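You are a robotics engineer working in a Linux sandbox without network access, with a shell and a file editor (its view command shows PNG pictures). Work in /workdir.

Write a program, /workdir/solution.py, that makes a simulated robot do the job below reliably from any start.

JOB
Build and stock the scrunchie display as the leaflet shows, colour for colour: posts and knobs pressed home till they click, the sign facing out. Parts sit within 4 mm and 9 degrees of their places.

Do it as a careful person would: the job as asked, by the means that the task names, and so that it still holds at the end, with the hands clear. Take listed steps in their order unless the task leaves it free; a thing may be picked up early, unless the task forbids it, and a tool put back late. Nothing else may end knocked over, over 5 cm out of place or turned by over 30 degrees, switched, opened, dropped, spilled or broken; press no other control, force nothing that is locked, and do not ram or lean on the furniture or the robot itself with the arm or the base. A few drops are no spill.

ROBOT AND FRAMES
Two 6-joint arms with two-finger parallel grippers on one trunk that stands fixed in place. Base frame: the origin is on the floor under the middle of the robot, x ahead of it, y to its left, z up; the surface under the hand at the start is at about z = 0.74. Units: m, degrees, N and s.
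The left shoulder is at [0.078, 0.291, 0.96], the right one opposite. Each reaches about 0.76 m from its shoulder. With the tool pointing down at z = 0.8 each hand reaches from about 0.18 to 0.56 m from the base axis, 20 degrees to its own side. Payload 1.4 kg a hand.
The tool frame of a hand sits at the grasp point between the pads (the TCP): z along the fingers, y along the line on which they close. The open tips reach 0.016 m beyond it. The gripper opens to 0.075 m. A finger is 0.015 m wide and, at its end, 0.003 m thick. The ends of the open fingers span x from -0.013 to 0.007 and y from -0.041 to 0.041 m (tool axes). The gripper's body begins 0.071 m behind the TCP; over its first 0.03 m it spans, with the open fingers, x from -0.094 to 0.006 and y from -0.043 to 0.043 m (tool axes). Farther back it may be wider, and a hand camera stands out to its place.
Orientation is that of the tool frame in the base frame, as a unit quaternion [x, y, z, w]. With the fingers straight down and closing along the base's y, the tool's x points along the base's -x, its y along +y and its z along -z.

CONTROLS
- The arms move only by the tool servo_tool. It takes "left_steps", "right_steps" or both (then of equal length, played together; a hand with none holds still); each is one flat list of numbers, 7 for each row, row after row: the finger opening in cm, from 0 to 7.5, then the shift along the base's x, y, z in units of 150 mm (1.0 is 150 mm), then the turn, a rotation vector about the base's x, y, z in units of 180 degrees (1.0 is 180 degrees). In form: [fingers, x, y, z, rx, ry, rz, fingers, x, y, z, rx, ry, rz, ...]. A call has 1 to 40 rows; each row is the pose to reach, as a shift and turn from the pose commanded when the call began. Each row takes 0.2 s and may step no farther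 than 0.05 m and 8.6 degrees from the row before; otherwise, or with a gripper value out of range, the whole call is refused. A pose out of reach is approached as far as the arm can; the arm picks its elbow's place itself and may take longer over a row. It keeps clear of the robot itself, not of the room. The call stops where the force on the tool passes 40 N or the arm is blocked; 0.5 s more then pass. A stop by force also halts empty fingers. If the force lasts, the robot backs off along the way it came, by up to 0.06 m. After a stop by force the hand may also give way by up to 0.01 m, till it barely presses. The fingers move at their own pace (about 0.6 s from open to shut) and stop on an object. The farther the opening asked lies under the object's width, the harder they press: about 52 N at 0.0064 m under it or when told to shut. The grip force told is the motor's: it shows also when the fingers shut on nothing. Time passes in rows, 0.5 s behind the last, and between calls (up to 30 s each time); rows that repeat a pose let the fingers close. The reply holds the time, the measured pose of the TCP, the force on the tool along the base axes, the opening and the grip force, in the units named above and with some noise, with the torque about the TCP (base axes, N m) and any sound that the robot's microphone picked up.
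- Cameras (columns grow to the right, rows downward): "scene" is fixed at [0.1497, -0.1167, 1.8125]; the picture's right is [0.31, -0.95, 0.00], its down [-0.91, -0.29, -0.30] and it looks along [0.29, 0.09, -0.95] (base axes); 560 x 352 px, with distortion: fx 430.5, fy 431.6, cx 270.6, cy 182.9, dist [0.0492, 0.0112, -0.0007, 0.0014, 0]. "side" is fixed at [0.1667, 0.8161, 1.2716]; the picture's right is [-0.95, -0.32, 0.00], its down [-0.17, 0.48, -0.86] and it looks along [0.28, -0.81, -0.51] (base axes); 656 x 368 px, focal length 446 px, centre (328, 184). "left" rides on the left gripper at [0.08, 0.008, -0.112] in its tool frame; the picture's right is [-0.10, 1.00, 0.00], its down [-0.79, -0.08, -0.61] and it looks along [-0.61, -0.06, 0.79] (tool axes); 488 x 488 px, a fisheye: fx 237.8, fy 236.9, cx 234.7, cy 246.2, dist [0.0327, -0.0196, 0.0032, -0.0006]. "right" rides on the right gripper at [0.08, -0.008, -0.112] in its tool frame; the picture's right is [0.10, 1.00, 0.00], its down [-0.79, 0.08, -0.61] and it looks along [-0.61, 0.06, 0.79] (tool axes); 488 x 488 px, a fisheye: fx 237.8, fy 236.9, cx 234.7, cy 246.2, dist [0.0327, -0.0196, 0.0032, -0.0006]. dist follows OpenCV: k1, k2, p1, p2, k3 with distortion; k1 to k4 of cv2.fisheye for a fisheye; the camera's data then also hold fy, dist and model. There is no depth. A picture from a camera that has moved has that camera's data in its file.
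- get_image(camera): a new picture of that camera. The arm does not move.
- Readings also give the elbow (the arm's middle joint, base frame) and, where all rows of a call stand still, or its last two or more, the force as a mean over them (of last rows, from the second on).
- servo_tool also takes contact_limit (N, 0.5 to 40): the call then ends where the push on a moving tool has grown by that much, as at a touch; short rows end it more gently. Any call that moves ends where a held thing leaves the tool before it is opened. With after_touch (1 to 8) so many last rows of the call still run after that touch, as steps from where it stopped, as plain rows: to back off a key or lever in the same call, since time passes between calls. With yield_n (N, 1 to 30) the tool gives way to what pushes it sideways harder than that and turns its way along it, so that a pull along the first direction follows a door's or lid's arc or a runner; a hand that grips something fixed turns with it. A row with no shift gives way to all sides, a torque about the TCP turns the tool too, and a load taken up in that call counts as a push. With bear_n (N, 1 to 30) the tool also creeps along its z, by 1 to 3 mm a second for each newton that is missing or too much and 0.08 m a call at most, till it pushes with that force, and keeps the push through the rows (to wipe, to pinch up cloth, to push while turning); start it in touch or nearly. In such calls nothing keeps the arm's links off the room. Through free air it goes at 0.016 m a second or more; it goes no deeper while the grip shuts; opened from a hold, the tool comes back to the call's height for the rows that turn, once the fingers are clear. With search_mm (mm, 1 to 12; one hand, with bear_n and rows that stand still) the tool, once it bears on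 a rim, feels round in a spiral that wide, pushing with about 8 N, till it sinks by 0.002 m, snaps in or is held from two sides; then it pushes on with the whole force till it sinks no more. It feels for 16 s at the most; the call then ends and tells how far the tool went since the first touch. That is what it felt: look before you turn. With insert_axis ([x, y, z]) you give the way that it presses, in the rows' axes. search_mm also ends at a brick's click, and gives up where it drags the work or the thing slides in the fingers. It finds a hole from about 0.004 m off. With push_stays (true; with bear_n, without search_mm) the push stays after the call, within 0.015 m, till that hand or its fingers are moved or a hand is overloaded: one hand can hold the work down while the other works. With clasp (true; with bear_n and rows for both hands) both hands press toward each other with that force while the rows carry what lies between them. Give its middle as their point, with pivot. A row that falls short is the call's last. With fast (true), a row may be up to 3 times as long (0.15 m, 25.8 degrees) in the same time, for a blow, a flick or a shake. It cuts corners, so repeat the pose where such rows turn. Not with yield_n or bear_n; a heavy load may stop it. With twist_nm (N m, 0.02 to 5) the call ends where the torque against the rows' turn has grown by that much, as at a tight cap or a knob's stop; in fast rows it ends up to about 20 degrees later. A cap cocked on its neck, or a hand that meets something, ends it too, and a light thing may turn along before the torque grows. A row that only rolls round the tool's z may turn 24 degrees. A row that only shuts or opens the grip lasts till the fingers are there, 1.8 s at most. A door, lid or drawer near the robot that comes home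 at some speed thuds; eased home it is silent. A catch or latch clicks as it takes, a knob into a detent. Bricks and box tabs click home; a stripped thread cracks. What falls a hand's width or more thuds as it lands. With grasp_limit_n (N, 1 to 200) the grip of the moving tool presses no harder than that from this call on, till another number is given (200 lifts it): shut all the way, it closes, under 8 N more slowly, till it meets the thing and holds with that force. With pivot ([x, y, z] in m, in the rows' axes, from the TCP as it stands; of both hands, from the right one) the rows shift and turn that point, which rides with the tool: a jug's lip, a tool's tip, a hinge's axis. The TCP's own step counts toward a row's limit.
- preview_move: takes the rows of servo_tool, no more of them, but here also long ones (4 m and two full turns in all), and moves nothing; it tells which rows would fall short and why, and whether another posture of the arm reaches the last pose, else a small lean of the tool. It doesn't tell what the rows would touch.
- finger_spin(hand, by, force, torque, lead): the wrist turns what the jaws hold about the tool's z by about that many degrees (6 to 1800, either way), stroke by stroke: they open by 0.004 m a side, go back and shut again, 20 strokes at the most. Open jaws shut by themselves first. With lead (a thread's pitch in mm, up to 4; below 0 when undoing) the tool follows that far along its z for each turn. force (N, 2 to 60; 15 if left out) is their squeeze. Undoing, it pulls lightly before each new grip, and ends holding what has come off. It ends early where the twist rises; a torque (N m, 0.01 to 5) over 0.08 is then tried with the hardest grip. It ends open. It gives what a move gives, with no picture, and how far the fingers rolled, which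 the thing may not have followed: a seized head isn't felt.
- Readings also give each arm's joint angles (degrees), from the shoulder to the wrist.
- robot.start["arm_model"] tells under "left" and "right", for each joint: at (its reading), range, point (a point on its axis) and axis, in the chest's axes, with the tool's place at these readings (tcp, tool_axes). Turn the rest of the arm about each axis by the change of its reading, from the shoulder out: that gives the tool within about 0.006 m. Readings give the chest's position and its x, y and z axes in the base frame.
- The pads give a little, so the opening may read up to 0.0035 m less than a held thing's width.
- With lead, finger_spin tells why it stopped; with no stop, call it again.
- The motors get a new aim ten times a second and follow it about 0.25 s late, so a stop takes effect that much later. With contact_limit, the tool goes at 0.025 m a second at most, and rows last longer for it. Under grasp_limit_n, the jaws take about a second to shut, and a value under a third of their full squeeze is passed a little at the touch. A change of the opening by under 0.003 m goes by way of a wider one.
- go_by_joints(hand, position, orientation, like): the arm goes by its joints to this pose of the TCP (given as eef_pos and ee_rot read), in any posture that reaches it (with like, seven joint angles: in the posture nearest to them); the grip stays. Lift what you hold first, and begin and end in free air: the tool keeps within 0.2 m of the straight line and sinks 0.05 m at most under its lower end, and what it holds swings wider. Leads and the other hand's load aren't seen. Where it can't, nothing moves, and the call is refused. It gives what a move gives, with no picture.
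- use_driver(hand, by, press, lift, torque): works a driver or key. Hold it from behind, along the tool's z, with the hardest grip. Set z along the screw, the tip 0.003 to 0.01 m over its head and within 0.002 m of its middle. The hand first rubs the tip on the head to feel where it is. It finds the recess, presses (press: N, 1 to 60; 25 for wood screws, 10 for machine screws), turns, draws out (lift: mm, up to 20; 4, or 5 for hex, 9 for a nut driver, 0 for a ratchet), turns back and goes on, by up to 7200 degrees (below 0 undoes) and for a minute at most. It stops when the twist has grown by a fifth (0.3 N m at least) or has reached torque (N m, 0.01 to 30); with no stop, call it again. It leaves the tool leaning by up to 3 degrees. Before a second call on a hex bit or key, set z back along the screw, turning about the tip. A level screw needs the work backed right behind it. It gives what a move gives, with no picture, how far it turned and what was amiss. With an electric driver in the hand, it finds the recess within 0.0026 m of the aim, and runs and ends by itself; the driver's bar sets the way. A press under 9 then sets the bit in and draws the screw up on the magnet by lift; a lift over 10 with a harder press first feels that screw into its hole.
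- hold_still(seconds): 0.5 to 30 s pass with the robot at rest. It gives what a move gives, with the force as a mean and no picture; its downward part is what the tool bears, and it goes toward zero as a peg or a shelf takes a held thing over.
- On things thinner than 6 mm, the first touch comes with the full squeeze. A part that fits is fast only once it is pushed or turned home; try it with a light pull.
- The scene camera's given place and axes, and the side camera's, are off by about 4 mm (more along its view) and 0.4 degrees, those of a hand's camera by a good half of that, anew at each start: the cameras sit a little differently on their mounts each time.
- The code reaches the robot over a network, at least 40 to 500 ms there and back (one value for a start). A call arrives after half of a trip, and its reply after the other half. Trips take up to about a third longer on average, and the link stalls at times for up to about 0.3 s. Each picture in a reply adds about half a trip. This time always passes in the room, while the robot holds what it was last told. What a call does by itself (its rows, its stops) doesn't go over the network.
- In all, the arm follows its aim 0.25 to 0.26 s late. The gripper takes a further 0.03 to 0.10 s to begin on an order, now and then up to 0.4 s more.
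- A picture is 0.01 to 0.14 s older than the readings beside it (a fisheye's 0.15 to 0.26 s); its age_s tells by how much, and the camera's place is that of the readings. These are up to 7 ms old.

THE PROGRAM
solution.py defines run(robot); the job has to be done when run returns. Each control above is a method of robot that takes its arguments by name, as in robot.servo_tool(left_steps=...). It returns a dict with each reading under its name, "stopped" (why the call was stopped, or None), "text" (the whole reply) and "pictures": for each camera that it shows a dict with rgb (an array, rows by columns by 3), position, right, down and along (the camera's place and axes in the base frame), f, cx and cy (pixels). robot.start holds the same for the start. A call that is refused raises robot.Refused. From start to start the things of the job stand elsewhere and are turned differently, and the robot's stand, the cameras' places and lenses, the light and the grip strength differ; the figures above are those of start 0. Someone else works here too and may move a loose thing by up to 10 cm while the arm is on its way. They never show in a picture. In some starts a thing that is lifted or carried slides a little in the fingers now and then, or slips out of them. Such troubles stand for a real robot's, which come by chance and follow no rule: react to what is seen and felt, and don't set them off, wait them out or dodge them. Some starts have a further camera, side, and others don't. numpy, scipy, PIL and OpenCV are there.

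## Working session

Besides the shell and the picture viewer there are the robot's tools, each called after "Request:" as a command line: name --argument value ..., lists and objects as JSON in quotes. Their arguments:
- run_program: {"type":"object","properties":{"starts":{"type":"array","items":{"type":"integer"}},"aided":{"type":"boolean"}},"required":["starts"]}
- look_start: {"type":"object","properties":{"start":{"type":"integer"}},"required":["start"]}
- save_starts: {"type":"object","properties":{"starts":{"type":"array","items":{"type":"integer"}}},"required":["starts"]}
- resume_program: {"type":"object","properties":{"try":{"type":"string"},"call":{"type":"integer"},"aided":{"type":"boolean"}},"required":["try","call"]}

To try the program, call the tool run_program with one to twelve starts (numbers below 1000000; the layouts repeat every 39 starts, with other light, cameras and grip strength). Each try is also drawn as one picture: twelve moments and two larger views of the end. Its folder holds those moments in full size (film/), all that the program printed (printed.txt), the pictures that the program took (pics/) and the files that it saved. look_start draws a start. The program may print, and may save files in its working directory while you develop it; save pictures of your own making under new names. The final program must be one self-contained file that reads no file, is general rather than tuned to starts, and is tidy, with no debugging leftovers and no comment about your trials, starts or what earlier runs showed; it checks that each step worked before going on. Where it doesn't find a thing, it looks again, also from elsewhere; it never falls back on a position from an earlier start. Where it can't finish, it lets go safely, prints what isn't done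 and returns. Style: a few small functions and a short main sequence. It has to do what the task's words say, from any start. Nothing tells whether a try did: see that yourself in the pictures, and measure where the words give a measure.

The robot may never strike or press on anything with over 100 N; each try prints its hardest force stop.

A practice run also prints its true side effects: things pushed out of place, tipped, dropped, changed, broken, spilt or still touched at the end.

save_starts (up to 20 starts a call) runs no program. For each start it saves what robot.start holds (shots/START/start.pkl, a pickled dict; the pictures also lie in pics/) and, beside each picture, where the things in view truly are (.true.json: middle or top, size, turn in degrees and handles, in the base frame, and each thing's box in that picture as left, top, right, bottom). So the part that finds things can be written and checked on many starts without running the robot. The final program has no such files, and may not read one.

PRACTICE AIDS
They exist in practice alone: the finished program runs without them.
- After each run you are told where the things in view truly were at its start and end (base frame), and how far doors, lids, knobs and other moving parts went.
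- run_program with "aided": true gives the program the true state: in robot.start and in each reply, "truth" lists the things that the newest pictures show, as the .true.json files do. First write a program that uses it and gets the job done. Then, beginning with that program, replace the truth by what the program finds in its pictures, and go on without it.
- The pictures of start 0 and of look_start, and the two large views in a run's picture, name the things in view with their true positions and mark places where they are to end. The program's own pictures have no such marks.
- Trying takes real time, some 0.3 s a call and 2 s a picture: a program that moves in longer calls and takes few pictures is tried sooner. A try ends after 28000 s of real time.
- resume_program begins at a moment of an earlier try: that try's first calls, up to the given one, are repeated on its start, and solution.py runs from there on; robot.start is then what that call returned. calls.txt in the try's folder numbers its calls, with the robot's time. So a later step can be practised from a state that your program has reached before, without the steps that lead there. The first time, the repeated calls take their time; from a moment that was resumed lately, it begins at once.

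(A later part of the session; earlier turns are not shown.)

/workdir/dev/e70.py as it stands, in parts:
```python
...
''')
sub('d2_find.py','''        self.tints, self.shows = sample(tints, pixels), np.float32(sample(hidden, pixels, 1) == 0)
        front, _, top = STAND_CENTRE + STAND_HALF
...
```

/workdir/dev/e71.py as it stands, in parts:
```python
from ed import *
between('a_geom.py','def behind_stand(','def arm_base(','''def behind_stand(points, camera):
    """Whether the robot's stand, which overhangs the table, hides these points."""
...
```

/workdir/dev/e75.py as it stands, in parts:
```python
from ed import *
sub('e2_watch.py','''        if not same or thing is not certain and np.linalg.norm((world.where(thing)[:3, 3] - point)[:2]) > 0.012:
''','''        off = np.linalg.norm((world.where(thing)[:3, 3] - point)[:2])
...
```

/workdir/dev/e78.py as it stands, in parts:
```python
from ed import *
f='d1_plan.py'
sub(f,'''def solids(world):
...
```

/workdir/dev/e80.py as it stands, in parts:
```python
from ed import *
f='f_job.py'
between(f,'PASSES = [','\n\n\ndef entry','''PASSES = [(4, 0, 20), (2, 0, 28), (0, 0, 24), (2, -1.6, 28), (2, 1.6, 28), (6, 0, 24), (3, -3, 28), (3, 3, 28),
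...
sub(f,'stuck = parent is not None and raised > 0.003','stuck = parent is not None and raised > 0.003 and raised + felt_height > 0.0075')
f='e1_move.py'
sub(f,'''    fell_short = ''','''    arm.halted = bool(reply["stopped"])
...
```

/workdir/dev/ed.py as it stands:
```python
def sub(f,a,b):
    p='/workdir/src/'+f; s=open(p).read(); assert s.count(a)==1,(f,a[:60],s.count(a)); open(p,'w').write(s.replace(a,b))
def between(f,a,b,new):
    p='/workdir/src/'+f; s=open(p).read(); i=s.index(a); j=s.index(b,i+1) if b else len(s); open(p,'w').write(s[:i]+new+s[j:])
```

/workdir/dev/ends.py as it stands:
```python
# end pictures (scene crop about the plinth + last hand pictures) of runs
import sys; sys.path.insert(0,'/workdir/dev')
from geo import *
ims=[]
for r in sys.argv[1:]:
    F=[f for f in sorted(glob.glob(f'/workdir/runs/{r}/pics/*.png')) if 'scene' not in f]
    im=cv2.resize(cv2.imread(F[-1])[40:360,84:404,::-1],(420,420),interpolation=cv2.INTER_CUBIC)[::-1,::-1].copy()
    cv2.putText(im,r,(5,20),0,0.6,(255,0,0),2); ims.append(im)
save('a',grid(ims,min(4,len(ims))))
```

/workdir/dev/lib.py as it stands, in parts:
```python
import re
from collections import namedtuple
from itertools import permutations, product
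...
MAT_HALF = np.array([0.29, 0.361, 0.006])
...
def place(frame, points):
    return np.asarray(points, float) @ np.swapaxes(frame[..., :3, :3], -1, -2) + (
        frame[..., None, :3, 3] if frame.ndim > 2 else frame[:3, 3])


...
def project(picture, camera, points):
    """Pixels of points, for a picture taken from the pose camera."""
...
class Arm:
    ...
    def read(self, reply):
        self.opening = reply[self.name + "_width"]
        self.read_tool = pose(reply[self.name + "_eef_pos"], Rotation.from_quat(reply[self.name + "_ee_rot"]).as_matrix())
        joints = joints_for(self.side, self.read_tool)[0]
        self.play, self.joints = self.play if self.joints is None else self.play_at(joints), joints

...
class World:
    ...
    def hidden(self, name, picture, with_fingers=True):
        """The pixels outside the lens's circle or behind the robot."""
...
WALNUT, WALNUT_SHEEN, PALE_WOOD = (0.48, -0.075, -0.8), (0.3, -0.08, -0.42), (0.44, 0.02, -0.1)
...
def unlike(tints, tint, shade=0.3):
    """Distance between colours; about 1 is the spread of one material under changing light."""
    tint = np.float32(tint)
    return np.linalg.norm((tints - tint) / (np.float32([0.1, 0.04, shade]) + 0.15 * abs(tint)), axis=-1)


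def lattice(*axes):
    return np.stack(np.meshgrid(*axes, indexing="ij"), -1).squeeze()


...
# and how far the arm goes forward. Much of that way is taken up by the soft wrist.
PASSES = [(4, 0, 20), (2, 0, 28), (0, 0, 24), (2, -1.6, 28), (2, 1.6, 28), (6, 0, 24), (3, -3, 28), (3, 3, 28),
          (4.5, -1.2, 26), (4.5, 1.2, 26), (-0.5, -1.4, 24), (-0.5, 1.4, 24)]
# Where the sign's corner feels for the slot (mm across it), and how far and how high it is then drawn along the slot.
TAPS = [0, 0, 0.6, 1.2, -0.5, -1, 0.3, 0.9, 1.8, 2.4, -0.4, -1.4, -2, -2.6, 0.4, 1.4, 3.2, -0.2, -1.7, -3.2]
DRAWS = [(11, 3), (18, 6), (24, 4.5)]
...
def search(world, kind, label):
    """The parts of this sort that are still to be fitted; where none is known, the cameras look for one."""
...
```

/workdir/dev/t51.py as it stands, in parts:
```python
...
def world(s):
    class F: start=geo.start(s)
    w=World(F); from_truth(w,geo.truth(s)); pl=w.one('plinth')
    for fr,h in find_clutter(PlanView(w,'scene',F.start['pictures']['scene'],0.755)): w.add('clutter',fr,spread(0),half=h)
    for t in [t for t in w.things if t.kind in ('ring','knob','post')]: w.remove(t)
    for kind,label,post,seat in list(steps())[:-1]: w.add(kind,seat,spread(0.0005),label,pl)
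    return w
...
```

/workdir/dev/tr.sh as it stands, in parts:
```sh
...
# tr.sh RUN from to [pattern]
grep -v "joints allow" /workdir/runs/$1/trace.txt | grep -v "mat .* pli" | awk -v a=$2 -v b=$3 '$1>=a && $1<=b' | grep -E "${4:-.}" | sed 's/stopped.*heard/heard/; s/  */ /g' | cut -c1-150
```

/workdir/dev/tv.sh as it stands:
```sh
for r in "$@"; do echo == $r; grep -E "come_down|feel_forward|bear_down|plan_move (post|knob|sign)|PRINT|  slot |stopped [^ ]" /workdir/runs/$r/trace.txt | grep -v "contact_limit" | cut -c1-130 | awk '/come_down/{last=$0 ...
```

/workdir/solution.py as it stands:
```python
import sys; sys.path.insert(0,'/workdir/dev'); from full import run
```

```bash
cd /workdir; bash dev/tv.sh 049_start250 049_start253 | grep -v come_down; grep -h "heard [sp]" runs/049*/trace.txt | cut -c1-70 | sed -E 's/stopped.*heard/heard/' | tr '\n' ';'; echo; for r in 049_start250 049_start253; do grep -c MISS runs/$r/trace.txt; done; python dev/ends.py 049_start250 049_start253; grep -n "np.median" dev/lib.py; awk '$1>=245 && $1<=275' runs/049_start253/trace.txt | grep -v " text " | cut -c1-170
```

```text
== 049_start250
 33 plan_move post short at [0.523 0.169 0.772] cost 2.6 left tilt 45 direct
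 55 feel_forward [ -2.4   0.3 -15.5] rot [ 1.   3.9 -0.2] pass 0
 56 bear_down [ -2.6   0.4 -17.4] rot [ 0.7  3.3 -0.4] pass 0
 60 plan_move post tall at [0.522 0.109 0.772] cost 1.7 left tilt 35 direct
 79 feel_forward [ -0.9  -0.6 -14.5] rot [ 1.9  3.6 -0.4] pass 0
 80 bear_down [ -1.6  -1.  -17.8] rot [ 1.7  3.4 -0.4] pass 0
 84 plan_move post medium at [0.523 0.229 0.772] cost 1.7 left tilt 35 direct
104 feel_forward [ -2.    0.7 -16.5] rot [ 2.1  2.9 -0.3] pass 0
105 bear_down [ -1.8   0.2 -17.1] rot [ 1.9  2.7 -0.4] pass 0
171 PRINT Setback: things have moved about the ring
419 plan_move knob None at [ 0.37  -0.122  0.763] cost 3.7 left tilt 15 direct
441 feel_forward [-3.   2.3 -0.7] rot [1.6 3.7 0.1] pass 0
447 feel_forward [-0.6  0.2 -8.8] rot [ 1.6  5.3 -0.1] pass 1
452 plan_move knob None at [0.283 0.009 0.763] cost 3.9 left tilt 15 direct
475 feel_forward [-0.6  1.  -8.8] rot [ 2.   3.5 -0.1] pass 0
480 plan_move knob None at [ 0.474 -0.127  0.763] cost 4.0 left tilt 30 direct
499 feel_forward [ -0.1   0.3 -10.5] rot [ 2.6  3.1 -0.2] pass 0
504 plan_move sign None at [0.524 0.005 0.778] cost 3.8 left tilt 30 direct
528   slot [ 1.9  2.3 20.9][ 0.5 -6.4  0.3] F [-0.2, -1.5, 1.3] lag [ 1.3 -2.6  0.6]
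532   slot [ 1.4 -0.1 -0.3][ 0.5 -1.  -0.2] F [0.2, 1.1, 6.9] lag [-1.5  3.6 -6.7]
== 049_start253
 33 plan_move post short at [0.521 0.119 0.772] cost 3.0 left tilt 20 direct
 54 feel_forward [-5.1  4.  -2.1] rot [3.6 2.3 0.8] pass 0
 59 feel_forward [-2.1  0.3 -2.4] rot [4.6 2.4 1. ] pass 1
 65 feel_forward [-0.5 -1.3 -2.6] rot [3.9 2.  0.7] pass 2
 71 feel_forward [-3.2 -2.  -2.1] rot [4.7 2.3 0.8] pass 3
 77 feel_forward [ 1.   0.3 -2.8] rot [4.7 2.3 1. ] pass 4
 83 feel_forward [-2.5  2.7 -2.4] rot [3.6 1.7 0.8] pass 5
 89 feel_forward [-4.7 -0.9 -2.4] rot [4.2 2.3 0.7] pass 6
 95 feel_forward [ 0.3  2.3 -2.6] rot [4.8 2.5 1.1] pass 7
101 feel_forward [-3.1  1.3 -2.5] rot [4.2 2.1 1. ] pass 8
107 feel_forward [-2.6  3.4 -2.6] rot [4.2 2.2 0.9] pass 9
113 feel_forward [-0.5 -2.  -9.6] rot [4.3 1.8 0.4] pass 10
114 bear_down [  0.5  -0.6 -19.2] rot [4.4 1.6 0.7] pass 10
118 plan_move post tall at [0.521 0.059 0.772] cost 1.7 left tilt 35 direct
139 feel_forward [ -1.2   0.7 -13. ] rot [2.3 3.1 0.3] pass 0
140 bear_down [ -0.3   1.6 -17.6] rot [2.3 3.  0.4] pass 0
144 plan_move post medium at [0.521 0.179 0.772] cost 1.8 left tilt 20 direct
165 feel_forward [ -1.2   0.1 -15.9] rot [ 1.5  3.2 -0. ] pass 0
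166 bear_down [ -1.1  -0.3 -17.6] rot [ 1.2  2.8 -0.2] pass 0
253 PRINT Setback: things have moved about the ring
460 plan_move knob None at [ 0.36  -0.314  0.751] cost 4.0 right tilt 15 direct
483 feel_forward [-1.8 -3.2 -1.1] rot [-4.   1.6  0.3] pass 0
489 feel_forward [ 0.1 -1.2 -9.6] rot [-5.7  2.4  0.1] pass 1
494 plan_move knob None at [0.482 0.004 0.762] cost 4.5 right tilt 30 direct
516 feel_forward [ -0.3  -0.3 -10.8] rot [-3.3  2.4  0.2] pass 0
521 plan_move knob None at [ 0.214 -0.155  0.764] cost 9.0 left tilt 42 direct
545 feel_forward [ -0.7   0.7 -10.7] rot [1.5 3.7 0.1] pass 0
550 plan_move sign None at [ 0.523 -0.044  0.778] cost 6.1 left tilt 20 direct
574   slot [ 3.6  1.5 19.5][ 0.3 -6.9 -0.2] F [0.4, -0.8, 0.4] lag [ 0.2 -1.3  3.3]
578   slot [ 0.5 -0.3 -0.7][-0.1 -0.4  0. ] F [-2.1, 1.0, 5.4] lag [-0.1 -0.7 -3.6]
 56   servo left {'contact_limit': 17} stopped the commanded pose now ; 80   servo left {'contact_limit': 17} stopped the commanded pose now ;105   servo left {'contact_limit': 17} stopped the commanded pose now ;447   servo left {} heard snap w 0.0256 F [-3.2, 0.0, 5.7] [];475   servo left {} heard snap w 0.0252 F [-1.4, 0.0, 6.0] [];499   servo left {} heard snap w 0.0252 F [-2.3, 1.0, 6.8] [];114   servo left {'contact_limit': 17} stopped the commanded pose now ;140   servo left {'contact_limit': 17} stopped the commanded pose now ;166   servo left {'contact_limit': 17} stopped the commanded pose now ;489   servo right {} heard snap w 0.0258 F [-2.5, -4.2, 6.0] ;516   servo right {} heard snap w 0.0255 F [-2.6, -2.0, 6.4] ;545   servo left {} heard snap w 0.0255 F [-5.4, 1.3, 11.9] [;
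3
2
876:        seen = seen[seen[:, 0] <= np.median(seen[:, 0])]
877:        tints -= np.median(seen[seen[:, 2] >= np.median(seen[:, 2])], 0)
1339:    foot = np.median(tints[:, heights < 0.04], 1, keepdims=True)
246     left [-0.4 -0.5  0.3][ 0.   0.1 -0. ] mat 0.62/0.2  pli 0.59/0.4  rac 0.86/0.2 
246     left  rin 0.80/0.6 [-0.5 -0.  -0. ][-0.2 -0.2  0. ] 
246     left  rin 0.73/0.6 [-0.3 -0.2 -1. ][-0.7 -2.3  0. ] 
250     left [-0.3 -0.   0.2][-0.  0. -0.] mat 0.78/0.3  pli 0.65/0.6  rac 0.86/0.7 
250     left  rin 0.79/0.9 [-0.5  0.3 -0.1][-0.1 -0.   0. ] 
250 plan_move ring green at [0.362 0.364 0.762] cost 4.1 left tilt 15 direct
253     left [-0.4 -0.  -0.2][0. 0. 0.] mat 0.67/0.2  pli 0.67/0.2  rac 0.81/0.7 
253     left  rin 0.09/1.0 [-4.1 -9.1 -0. ][0. 0. 0.] 
253 sightings ['green 1.51 0.338,0.306']
253 PRINT Setback: things have moved about the ring
259 sightings ['gold 1.36 0.280,-0.224', 'green 1.14 0.424,-0.104', 'green 1.09 0.336,0.308', 'knob 0.89 0.484,0.004', 'knob 0.82 0.210,-0.154', 'knob 0.57 0.356,-0.306',
259 plan_move ring green at [ 0.424 -0.106  0.762] cost 4.7 right tilt 15 direct
262     right [ 0.   0.1 -0.4][-0.   0.   0.1] mat 0.86/0.3  pli 0.86/0.6  rac 0.79/0.2 
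262     right  rin 0.79/1.0 [0.3 0.9 0.1][0. 0. 0.] 
262 sightings ['green 1.34 0.424,-0.106']
265     right [ 0.3 -0.5 -0.3][ 0.  -0.1 -0. ] mat 0.86/0.3  pli 0.85/0.4  rac 0.70/0.1 
265     right  rin 0.79/1.0 [-0.2 -0.1 -0. ][0. 0. 0.] 
268   servo right {'grasp_limit_n': 8} stopped  heard None w 0.0534 F [0.0, -0.4, 0.3] []
271     right [-1.2  0.1 -0.9][-0.   0.3  0. ] mat 0.81/0.3  pli 0.80/0.5  rac 0.80/0.4 
271     right  rin 0.79/0.8 [ 0.1 -0.3 -0.3][-0.1 -0.   0. ] 
271     right  rin 0.79/0.8 [ 0.3 -0.2 -0.7][ 0.1 -0.5  0. ] 
274     right [ 1.  -1.6 -0. ][-0.2  0.2 -0.2] mat 0.56/0.3  pli 0.72/0.8  rac 0.86/0.4 
274     right  rin 0.77/0.8 [-0.1 -0.2 -0.1][ 0.1  0.  -0. ] 
274     right  rin 0.77/0.8 [ 0.  -0.  -1.1][ 0.6  0.1 -0. ] 
```

View /workdir/tmp/a.png

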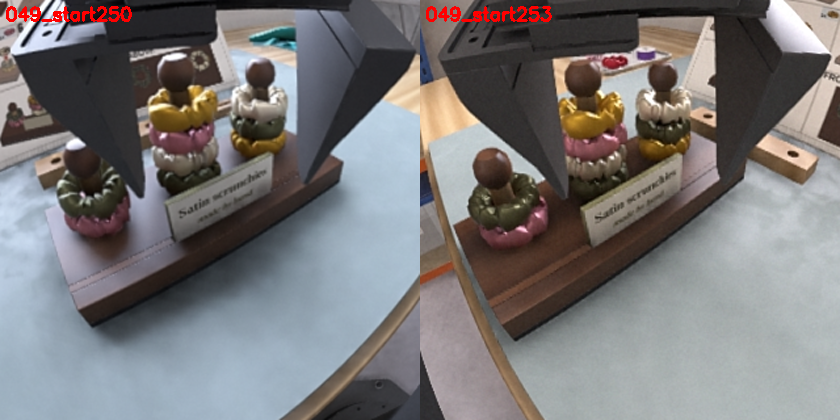

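```bash
cd /workdir/dev; export OMP_NUM_THREADS=1 OPENBLAS_NUM_THREADS=1; cp -r ../src ../bak/src_049; cat build.py; head -3 ../src/a_geom.py; cat > e81.py <<'E'
from ed import *
between('f_job.py','PASSES = [','\n# Where the sign','''PASSES = [(4, 0, 20), (2, 0, 28), (0, 0, 24), (2, -1.6, 28), (2, 1.6, 28), (-2, 0, 24), (6, 0, 24), (-0.5, -1.4, 24),
          (-0.5, 1.4, 24), (3, -3, 28), (3, 3, 28), (4.5, -1.2, 26), (4.5, 1.2, 26), (-3, -1.2, 24), (-3, 1.2, 24)]''')
sub('d2_find.py','''        seen = seen[seen[:, 0] <= np.median(seen[:, 0])]
        tints -= np.median(seen[seen[:, 2] >= np.median(seen[:, 2])], 0)
''','''        if len(seen):
            seen = seen[seen[:, 0] <= np.median(seen[:, 0])]
            tints -= np.median(seen[seen[:, 2] >= np.median(seen[:, 2])], 0)
        else:
            hidden[:] = 1  # without the mat, no colour can be judged
''')
sub('a_geom.py','import re\n','''"""Builds and stocks the scrunchie display: posts, rings layer by layer, knobs and the sign.

The poses of the things and the errors of the soft arms are estimated together, by matching outlines with the pictures.
Each part is looked at, taken, brought over its place, felt into it and checked; after a setback the step is tried anew.
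"""
import re
''')
E
python e81.py; python build.py; python - <<'E'
import ast,re,collections
s=open('/workdir/dev/lib.py').read(); t=ast.parse(s)
names=collections.Counter(re.findall(r'[A-Za-z_]\w*',s))
d=[n.name for n in ast.walk(t) if isinstance(n,(ast.FunctionDef,ast.ClassDef))]+[n.id for st in t.body if isinstance(st,ast.Assign) for n in ast.walk(st) if isinstance(n,ast.Name) and isinstance(n.ctx,ast.Store)]+[a.asname or a.name for n in t.body if isinstance(n,(ast.Import,ast.ImportFrom)) for a in n.names]
print('unused',[x for x in d if names[x]<2])
for f in ast.walk(t):
    if isinstance(f,ast.FunctionDef):
        st={n.id for n in ast.walk(f) if isinstance(n,ast.Name) and isinstance(n.ctx,ast.Store)}|{a.arg for a in f.args.args}
        ld={n.id for n in ast.walk(f) if isinstance(n,ast.Name) and isinstance(n.ctx,ast.Load)}
        if st-ld-{'_','self'}: print(f.name,st-ld)
print([ (i+1,len(l)) for i,l in enumerate(s.split('\n')) if len(l)>130])
print([l.strip() for l in s.split('\n') if re.search(r'\bopen\(|print\(|truth|pickle|trial|debug',l)])
E
sed -n 885,912p lib.py
```

```text
import glob
def source(): return ''.join(open(f).read() for f in sorted(glob.glob('/workdir/src/*_*.py')))
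if __name__=='__main__': open('/workdir/dev/lib.py','w').write(source())
import re
from collections import namedtuple
from itertools import permutations, product
unused ['__getitem__']
[(893, 131), (936, 138), (937, 137), (1192, 131), (1422, 133)]
['print("Setback:", reason)', 'print("Not done:", *filter(None, (label, kind)), *(["for the", post, "post"] if kind in ("ring", "knob") else []))']
            hidden[:] = 1  # without the mat, no colour can be judged

        self.points = lattice(*[np.arange(mid - reach, mid + reach, CELL) for mid, reach in zip(centre, half)], [height])
        pixels, local = project(picture, camera, self.points), place(inverse(mat), self.points)
        self.tints = sample(tints, pixels)
        self.shows = np.float32((sample(hidden, pixels, 1) == 0) & ~behind_stand(self.points, camera))
        self.on_mat = np.all(abs(local[..., :2]) < MAT_HALF[:2], -1)
        self.on_table = (local[..., 0] > -MAT_HALF[0] - 0.015) & (unit(camera[:3, 3] - self.points)[..., 2] > 0.6)
        self.bare = ramp(np.where(self.on_mat, unlike(self.tints, (0, 0, -0.15), 0.5), unlike(self.tints, PALE_WOOD, 0.5)), 2, 1.2)

    def at(self, image, points):
        return sample(image, (points[None, :, 1::-1] - self.points[0, 0, 1::-1]) / CELL)[0]

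    def likeness(self, tint):
        return ramp(unlike(self.tints, tint), 2.2, 1.2)

    def around(self, image, radius, count=16):
        """For every cell, the values on a circle round it."""
        return np.stack([cv2.warpAffine(image, np.float32([[1, 0, -y], [0, 1, -x]]), image.shape[1::-1])
                         for x, y, _ in spokes(count) * radius / CELL])

    def peaks(self, score, least, radius):
        """The scores and cells, best first, where the score peaks and a thing of this radius is in full view."""
        whole = cv2.erode(self.shows, np.ones((int(1.6 * radius / CELL) | 1,) * 2)) * self.on_table
        score = cv2.GaussianBlur(score, (0, 0), 1.0)
        top = (score > least) & (whole > 0) & (score >= cv2.dilate(score, np.ones((int(2 * radius / CELL) | 1,) * 2)))
        return sorted(((score[cell], cell) for cell in zip(*np.nonzero(top))), reverse=True)
```

```bash
cd /workdir/dev; awk 'length($0)>126 {print NR": "$0}' lib.py
```

```text
758:     stale = sum(3 * ramp(np.linalg.norm((picks - tool) * [1, 1, 1, 25], axis=(2, 3)), 0.9, 0.3) for tool in world.grasps_tried)
788:     return np.array([put_options(world, arm, thing, goal, rise, holds)[1].min(0, keepdims=True) for arm in world.arms.values()])
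879:         pixels = project(picture, camera, place(mat, lattice(np.linspace(-1, 0.25, 60), np.linspace(-1, 1, 120), [1]) * MAT_HALF))
893:         self.bare = ramp(np.where(self.on_mat, unlike(self.tints, (0, 0, -0.15), 0.5), unlike(self.tints, PALE_WOOD, 0.5)), 2, 1.2)
936:         patches += [((0.12 - near, way * (side + 0.015)), (0.13, 0.015), 0.5), ((0.12 - near, way * (side - 0.015)), (0.13, 0.015), -0.5),
937:                     ((0.02 - near, way * (side + 0.04)), (0.03, 0.04), 0.25), ((-0.04 - near, way * (side + 0.04)), (0.03, 0.04), -0.25),
1046:     """Takes out what the joints' friction has left between the tool and its goal, and gives in where something is in the way."""
1078:     if not play(world, arm, joints_for(arm.side, pose(-drops[:, None] * Z) @ arm.read_tool)[0], contact_limit=force)["stopped"]:
1192:         same = [thing for thing in known if thing.kind == kind and np.linalg.norm((world.where(thing)[:3, 3] - point)[:2]) < 0.025]
1422:     slid = np.vstack([np.diag(GRIPPED), np.r_[0.005 * arm.tool()[2, :3], 0, 0, 0], np.r_[0, 0, 0, 0.09 * Y * (part.kind == "ring")]])
```

```bash
cd /workdir/dev; export OMP_NUM_THREADS=1 OPENBLAS_NUM_THREADS=1; cp lib.py ../tmp/lib_before.py; cat > e82.py <<'E'
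from ed import *
sub('d1_plan.py','0.9, 0.3) for tool in world.grasps_tried)','0.9, 0.3)\n                for tool in world.grasps_tried)')
sub('d1_plan.py','keepdims=True) for arm in world.arms.values()])','keepdims=True)\n                     for arm in world.arms.values()])')
sub('d2_find.py','pixels = project(picture, camera, place(mat, lattice(np.linspace(-1, 0.25, 60), np.linspace(-1, 1, 120), [1]) * MAT_HALF))',
 'pixels = project(picture, camera,\n                         place(mat, lattice(np.linspace(-1, 0.25, 60), np.linspace(-1, 1, 120), [1]) * MAT_HALF))')
sub('d2_find.py','0.5), unlike(self.tints, PALE_WOOD, 0.5)), 2, 1.2)','0.5),\n                                  unlike(self.tints, PALE_WOOD, 0.5)), 2, 1.2)')
sub('d2_find.py','(0.13, 0.015), 0.5), ((0.12','(0.13, 0.015), 0.5),\n                    ((0.12')
sub('d2_find.py','(0.03, 0.04), 0.25), ((-0.04','(0.03, 0.04), 0.25),\n                    ((-0.04')
sub('e1_move.py','between the tool and its goal, and gives in where something is in the way.','between the tool and its goal; gives in to what is in the way.')
sub('e1_move.py','''[0], contact_limit=force)["stopped"]:''','''[0],\n                contact_limit=force)["stopped"]:''')
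sub('e2_watch.py','same = [thing for thing in known if thing.kind','same = [thing for thing in known\n                if thing.kind')
sub('f_job.py','0, 0, 0], np.r_[0, 0, 0, 0.09','0, 0, 0],\n                      np.r_[0, 0, 0, 0.09')
E
python e82.py; python build.py; python - <<'E'
import ast,difflib
a,b=(ast.unparse(ast.parse(open(f).read())).split('\n') for f in ('/workdir/tmp/lib_before.py','/workdir/dev/lib.py'))
print([l[:100] for l in difflib.unified_diff(a,b,n=0)])
E
cp lib.py ../solution.py; cp lib.py ../bak/sol_050.py; cd ..; python -c "import solution; print(solution.run)"
```

```text
['--- \n', '+++ \n', '@@ -892 +892 @@\n', '-    """Takes out what the joints\' friction has left between the tool and its goal, and gives in whe', '+    """Takes out what the joints\' friction has left between the tool and its goal; gives in to what']
<function run at 0x7f1d7d2371a0>
```

Request:
run_program --starts '[246,251,254,257]'

```text
start 246: the program ran to its end; ended at 977 s after 527 calls; force stops 0; side effects: none; picture: runs/050_start246/film.png
truly, at the start (base frame, m): display plinth middle [0.363, 0.075, 0.766], turned -90.0 degrees; pink sample scrunchie middle [0.226, 0.391, 0.762], turned -4.0 degrees; green sample scrunchie middle [0.517, -0.151, 0.762], turned 136.0 degrees; green sample scrunchie middle [0.564, 0.355, 0.762], turned -36.0 degrees; cream sample scrunchie middle [0.227, -0.207, 0.762], turned -72.0 degrees; pink sample scrunchie middle [0.459, 0.293, 0.762], turned -101.0 degrees; gold sample scrunchie middle [0.239, 0.118, 0.762], turned -47.0 degrees; gold sample scrunchie middle [0.251, 0.259, 0.762], turned 29.0 degrees; green sample scrunchie middle [0.308, -0.244, 0.762], turned 167.0 degrees; cream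 sample scrunchie middle [0.369, 0.429, 0.762], turned 132.0 degrees; name sign middle [0.507, -0.051, 0.778], turned -90.0 degrees; short post middle [0.509, 0.114, 0.79], turned -90.0 degrees; post knob middle [0.279, -0.322, 0.752], turned -72.0 degrees; tall post middle [0.508, 0.054, 0.81], turned -90.0 degrees; post knob middle [0.25, 0.029, 0.764], turned -41.0 degrees; medium post middle [0.509, 0.174, 0.8], turned -90.0 degrees
truly, at the end (base frame, m): display plinth middle [0.363, 0.075, 0.766], turned -90.0 degrees; pink sample scrunchie middle [0.38, 0.075, 0.829], turned -64.0 degrees; green sample scrunchie middle [0.381, 0.154, 0.809], turned 151.0 degrees; green sample scrunchie middle [0.379, 0.075, 0.79], turned -58.0 degrees; cream sample scrunchie middle [0.379, -0.006, 0.829], turned -152.0 degrees; pink sample scrunchie middle [0.379, 0.156, 0.79], turned -103.0 degrees; gold sample scrunchie middle [0.38, 0.075, 0.848], turned -17.0 degrees; gold sample scrunchie middle [0.38, -0.006, 0.79], turned 72.0 degrees; green sample scrunchie middle [0.379, -0.006, 0.809], turned 149.0 degrees; cream sample scrunchie middle [0.379, 0.076, 0.809], turned 50.0 degrees; name sign middle [0.327, 0.074, 0.792], turned -90.0 degrees; short post middle [0.38, 0.155, 0.798], turned -99.0 degrees; post knob middle [0.379, -0.005, 0.857], turned 17.0 degrees; tall post middle [0.379, 0.075, 0.818], turned -101.0 degrees; post knob middle [0.38, 0.155, 0.837], turned -92.0 degrees; medium post middle [0.379, -0.005, 0.808], turned -109.0 degrees

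start 251: the program ran to its end; ended at 932 s after 550 calls; force stops 0; side effects: none; picture: runs/050_start251/film.png
truly, at the start (base frame, m): display plinth middle [0.472, -0.07, 0.766], turned -90.0 degrees; pink sample scrunchie middle [0.471, 0.167, 0.762], turned 102.0 degrees; green sample scrunchie middle [0.604, -0.282, 0.762], turned -174.0 degrees; green sample scrunchie middle [0.592, 0.315, 0.755], turned -85.0 degrees; cream sample scrunchie middle [0.48, -0.467, 0.75], turned 47.0 degrees; pink sample scrunchie middle [0.465, 0.306, 0.757], turned -132.0 degrees; gold sample scrunchie middle [0.463, -0.383, 0.762], turned 98.0 degrees; gold sample scrunchie middle [0.338, 0.116, 0.762], turned 37.0 degrees; green sample scrunchie middle [0.56, -0.421, 0.762], turned -85.0 degrees; cream sample scrunchie middle [0.543, 0.197, 0.762], turned -95.0 degrees; name sign middle [0.617, -0.195, 0.778], turned -90.0 degrees; short post middle [0.617, -0.03, 0.79], turned -90.0 degrees; post knob middle [0.349, -0.069, 0.764], turned -70.0 degrees; tall post middle [0.617, -0.09, 0.81], turned -90.0 degrees; post knob middle [0.371, -0.211, 0.764], turned 61.0 degrees; medium post middle [0.617, 0.03, 0.8], turned -90.0 degrees
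truly, at the end (base frame, m): display plinth middle [0.472, -0.07, 0.766], turned -90.0 degrees; pink sample scrunchie middle [0.488, -0.069, 0.829], turned 82.0 degrees; green sample scrunchie middle [0.488, -0.071, 0.79], turned 166.0 degrees; green sample scrunchie middle [0.489, -0.15, 0.809], turned -32.0 degrees; cream sample scrunchie middle [0.489, -0.071, 0.809], turned 156.0 degrees; pink sample scrunchie middle [0.488, 0.011, 0.79], turned 79.0 degrees; gold sample scrunchie middle [0.489, -0.151, 0.79], turned 108.0 degrees; gold sample scrunchie middle [0.488, -0.07, 0.848], turned -14.0 degrees; green sample scrunchie middle [0.489, 0.011, 0.809], turned 34.0 degrees; cream sample scrunchie middle [0.488, -0.149, 0.829], turned -145.0 degrees; name sign middle [0.435, -0.071, 0.792], turned -90.0 degrees; short post middle [0.488, 0.01, 0.798], turned -50.0 degrees; post knob middle [0.488, 0.01, 0.837], turned -70.0 degrees; tall post middle [0.488, -0.07, 0.818], turned -80.0 degrees; post knob middle [0.488, -0.07, 0.877], turned 91.0 degrees; medium post middle [0.488, -0.15, 0.808], turned -90.0 degrees

start 254: the program ran to its end; ended at 911 s after 510 calls; force stops 0; side effects: none; picture: runs/050_start254/film.png
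truly, at the start (base frame, m): display plinth middle [0.418, -0.045, 0.766], turned -102.0 degrees; pink sample scrunchie middle [0.592, 0.245, 0.762], turned 156.0 degrees; green sample scrunchie middle [0.594, -0.402, 0.762], turned -124.0 degrees; green sample scrunchie middle [0.302, 0.14, 0.762], turned 127.0 degrees; cream sample scrunchie middle [0.306, -0.415, 0.762], turned 2.0 degrees; pink sample scrunchie middle [0.467, 0.151, 0.762], turned -70.0 degrees; gold sample scrunchie middle [0.277, -0.175, 0.762], turned -62.0 degrees; gold sample scrunchie middle [0.408, 0.27, 0.762], turned 77.0 degrees; green sample scrunchie middle [0.384, -0.477, 0.75], turned -107.0 degrees; cream sample scrunchie middle [0.556, 0.133, 0.762], turned 126.0 degrees; name sign middle [0.567, -0.195, 0.778], turned -90.0 degrees; short post middle [0.567, -0.03, 0.79], turned -90.0 degrees; post knob middle [0.346, -0.345, 0.764], turned -116.0 degrees; tall post middle [0.567, -0.09, 0.81], turned -90.0 degrees; post knob middle [0.274, -0.249, 0.764], turned -139.0 degrees; medium post middle [0.567, 0.03, 0.8], turned -90.0 degrees
truly, at the end (base frame, m): display plinth middle [0.418, -0.045, 0.766], turned -102.0 degrees; pink sample scrunchie middle [0.435, -0.048, 0.829], turned 114.0 degrees; green sample scrunchie middle [0.419, -0.127, 0.809], turned -85.0 degrees; green sample scrunchie middle [0.435, -0.048, 0.79], turned 144.0 degrees; cream sample scrunchie middle [0.434, -0.05, 0.809], turned 69.0 degrees; pink sample scrunchie middle [0.45, 0.031, 0.79], turned -62.0 degrees; gold sample scrunchie middle [0.418, -0.128, 0.79], turned -14.0 degrees; gold sample scrunchie middle [0.435, -0.048, 0.848], turned 46.0 degrees; green sample scrunchie middle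 [0.45, 0.029, 0.809], turned -8.0 degrees; cream sample scrunchie middle [0.418, -0.127, 0.829], turned 84.0 degrees; name sign middle [0.382, -0.037, 0.792], turned -102.0 degrees; short post middle [0.45, 0.03, 0.798], turned -109.0 degrees; post knob middle [0.45, 0.03, 0.837], turned -68.0 degrees; tall post middle [0.434, -0.048, 0.818], turned -112.0 degrees; post knob middle [0.434, -0.048, 0.877], turned -170.0 degrees; medium post middle [0.417, -0.127, 0.808], turned -102.0 degrees

start 257: the program ran to its end; ended at 987 s after 489 calls; force stops 0; side effects: none; picture: runs/050_start257/film.png
truly, at the start (base frame, m): display plinth middle [0.369, 0.071, 0.766], turned -88.0 degrees; pink sample scrunchie middle [0.248, 0.139, 0.762], turned -7.0 degrees; green sample scrunchie middle [0.488, -0.146, 0.762], turned -68.0 degrees; green sample scrunchie middle [0.255, -0.014, 0.762], turned 47.0 degrees; cream sample scrunchie middle [0.258, -0.329, 0.75], turned 136.0 degrees; pink sample scrunchie middle [0.286, 0.396, 0.762], turned -24.0 degrees; gold sample scrunchie middle [0.27, -0.146, 0.762], turned -164.0 degrees; gold sample scrunchie middle [0.207, 0.378, 0.762], turned 180.0 degrees; green sample scrunchie middle [0.271, -0.238, 0.762], turned 168.0 degrees; cream sample scrunchie middle [0.464, 0.301, 0.762], turned 168.0 degrees; name sign middle [0.518, -0.05, 0.778], turned -88.0 degrees; short post middle [0.513, 0.115, 0.79], turned -88.0 degrees; post knob middle [0.403, -0.12, 0.764], turned -166.0 degrees; tall post middle [0.515, 0.055, 0.81], turned -88.0 degrees; post knob middle [0.423, -0.239, 0.764], turned -155.0 degrees; medium post middle [0.511, 0.175, 0.8], turned -88.0 degrees
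truly, at the end (base frame, m): display plinth middle [0.369, 0.071, 0.766], turned -88.0 degrees; pink sample scrunchie middle [0.386, 0.072, 0.829], turned -37.0 degrees; green sample scrunchie middle [0.388, -0.009, 0.809], turned -88.0 degrees; green sample scrunchie middle [0.383, 0.152, 0.809], turned 37.0 degrees; cream sample scrunchie middle [0.389, -0.009, 0.829], turned -124.0 degrees; pink sample scrunchie middle [0.383, 0.152, 0.79], turned -73.0 degrees; gold sample scrunchie middle [0.387, -0.009, 0.79], turned -147.0 degrees; gold sample scrunchie middle [0.385, 0.072, 0.848], turned 21.0 degrees; green sample scrunchie middle [0.384, 0.072, 0.79], turned -152.0 degrees; cream sample scrunchie middle [0.386, 0.072, 0.809], turned 139.0 degrees; name sign middle [0.333, 0.071, 0.792], turned -88.0 degrees; short post middle [0.383, 0.151, 0.798], turned -107.0 degrees; post knob middle [0.383, 0.151, 0.837], turned -145.0 degrees; tall post middle [0.385, 0.071, 0.818], turned -99.0 degrees; post knob middle [0.385, 0.071, 0.877], turned -114.0 degrees; medium post middle [0.388, -0.009, 0.808], turned -109.0 degrees
```

```bash
cd /workdir; export OMP_NUM_THREADS=1; cmp solution.py dev/lib.py && echo same; ls runs/050_start246; cat runs/050*/printed.txt | head; python dev/ends.py 050_start246 050_start251 050_start254 050_start257
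```

```text
same
calls.txt
film
film.png
pics
printed.txt
solution.py
```

View /workdir/tmp/a.png

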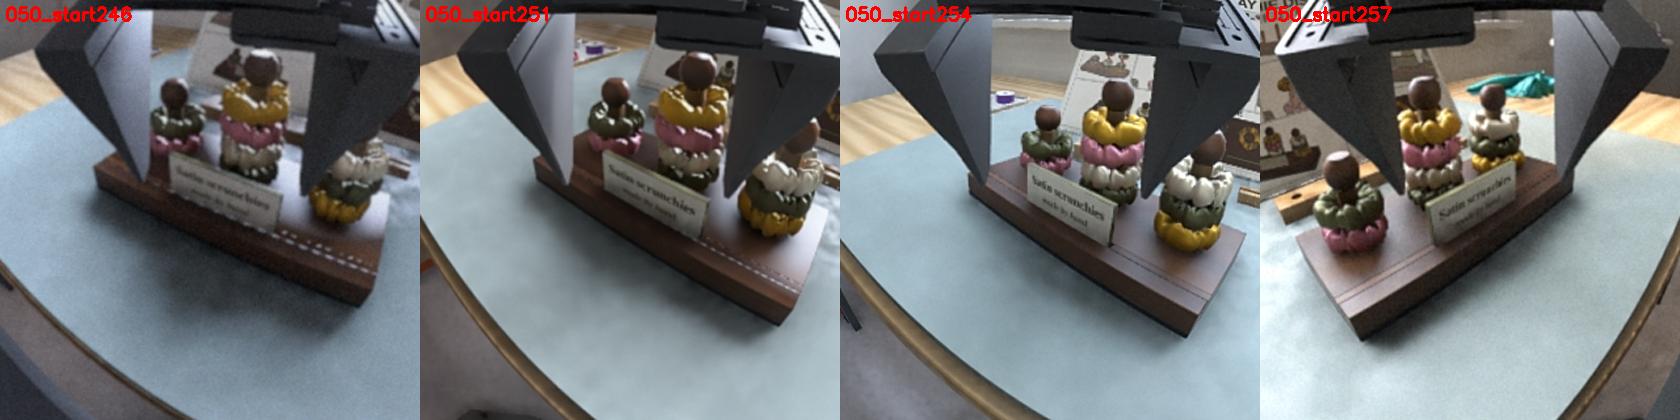

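```bash
cd /workdir; cmp solution.py bak/sol_050.py && echo same; wc -l solution.py; ls | head -50
```

```text
same
1750 solution.py
bak
dev
pics
runs
shots
solution.py
src
start0
tmp
```

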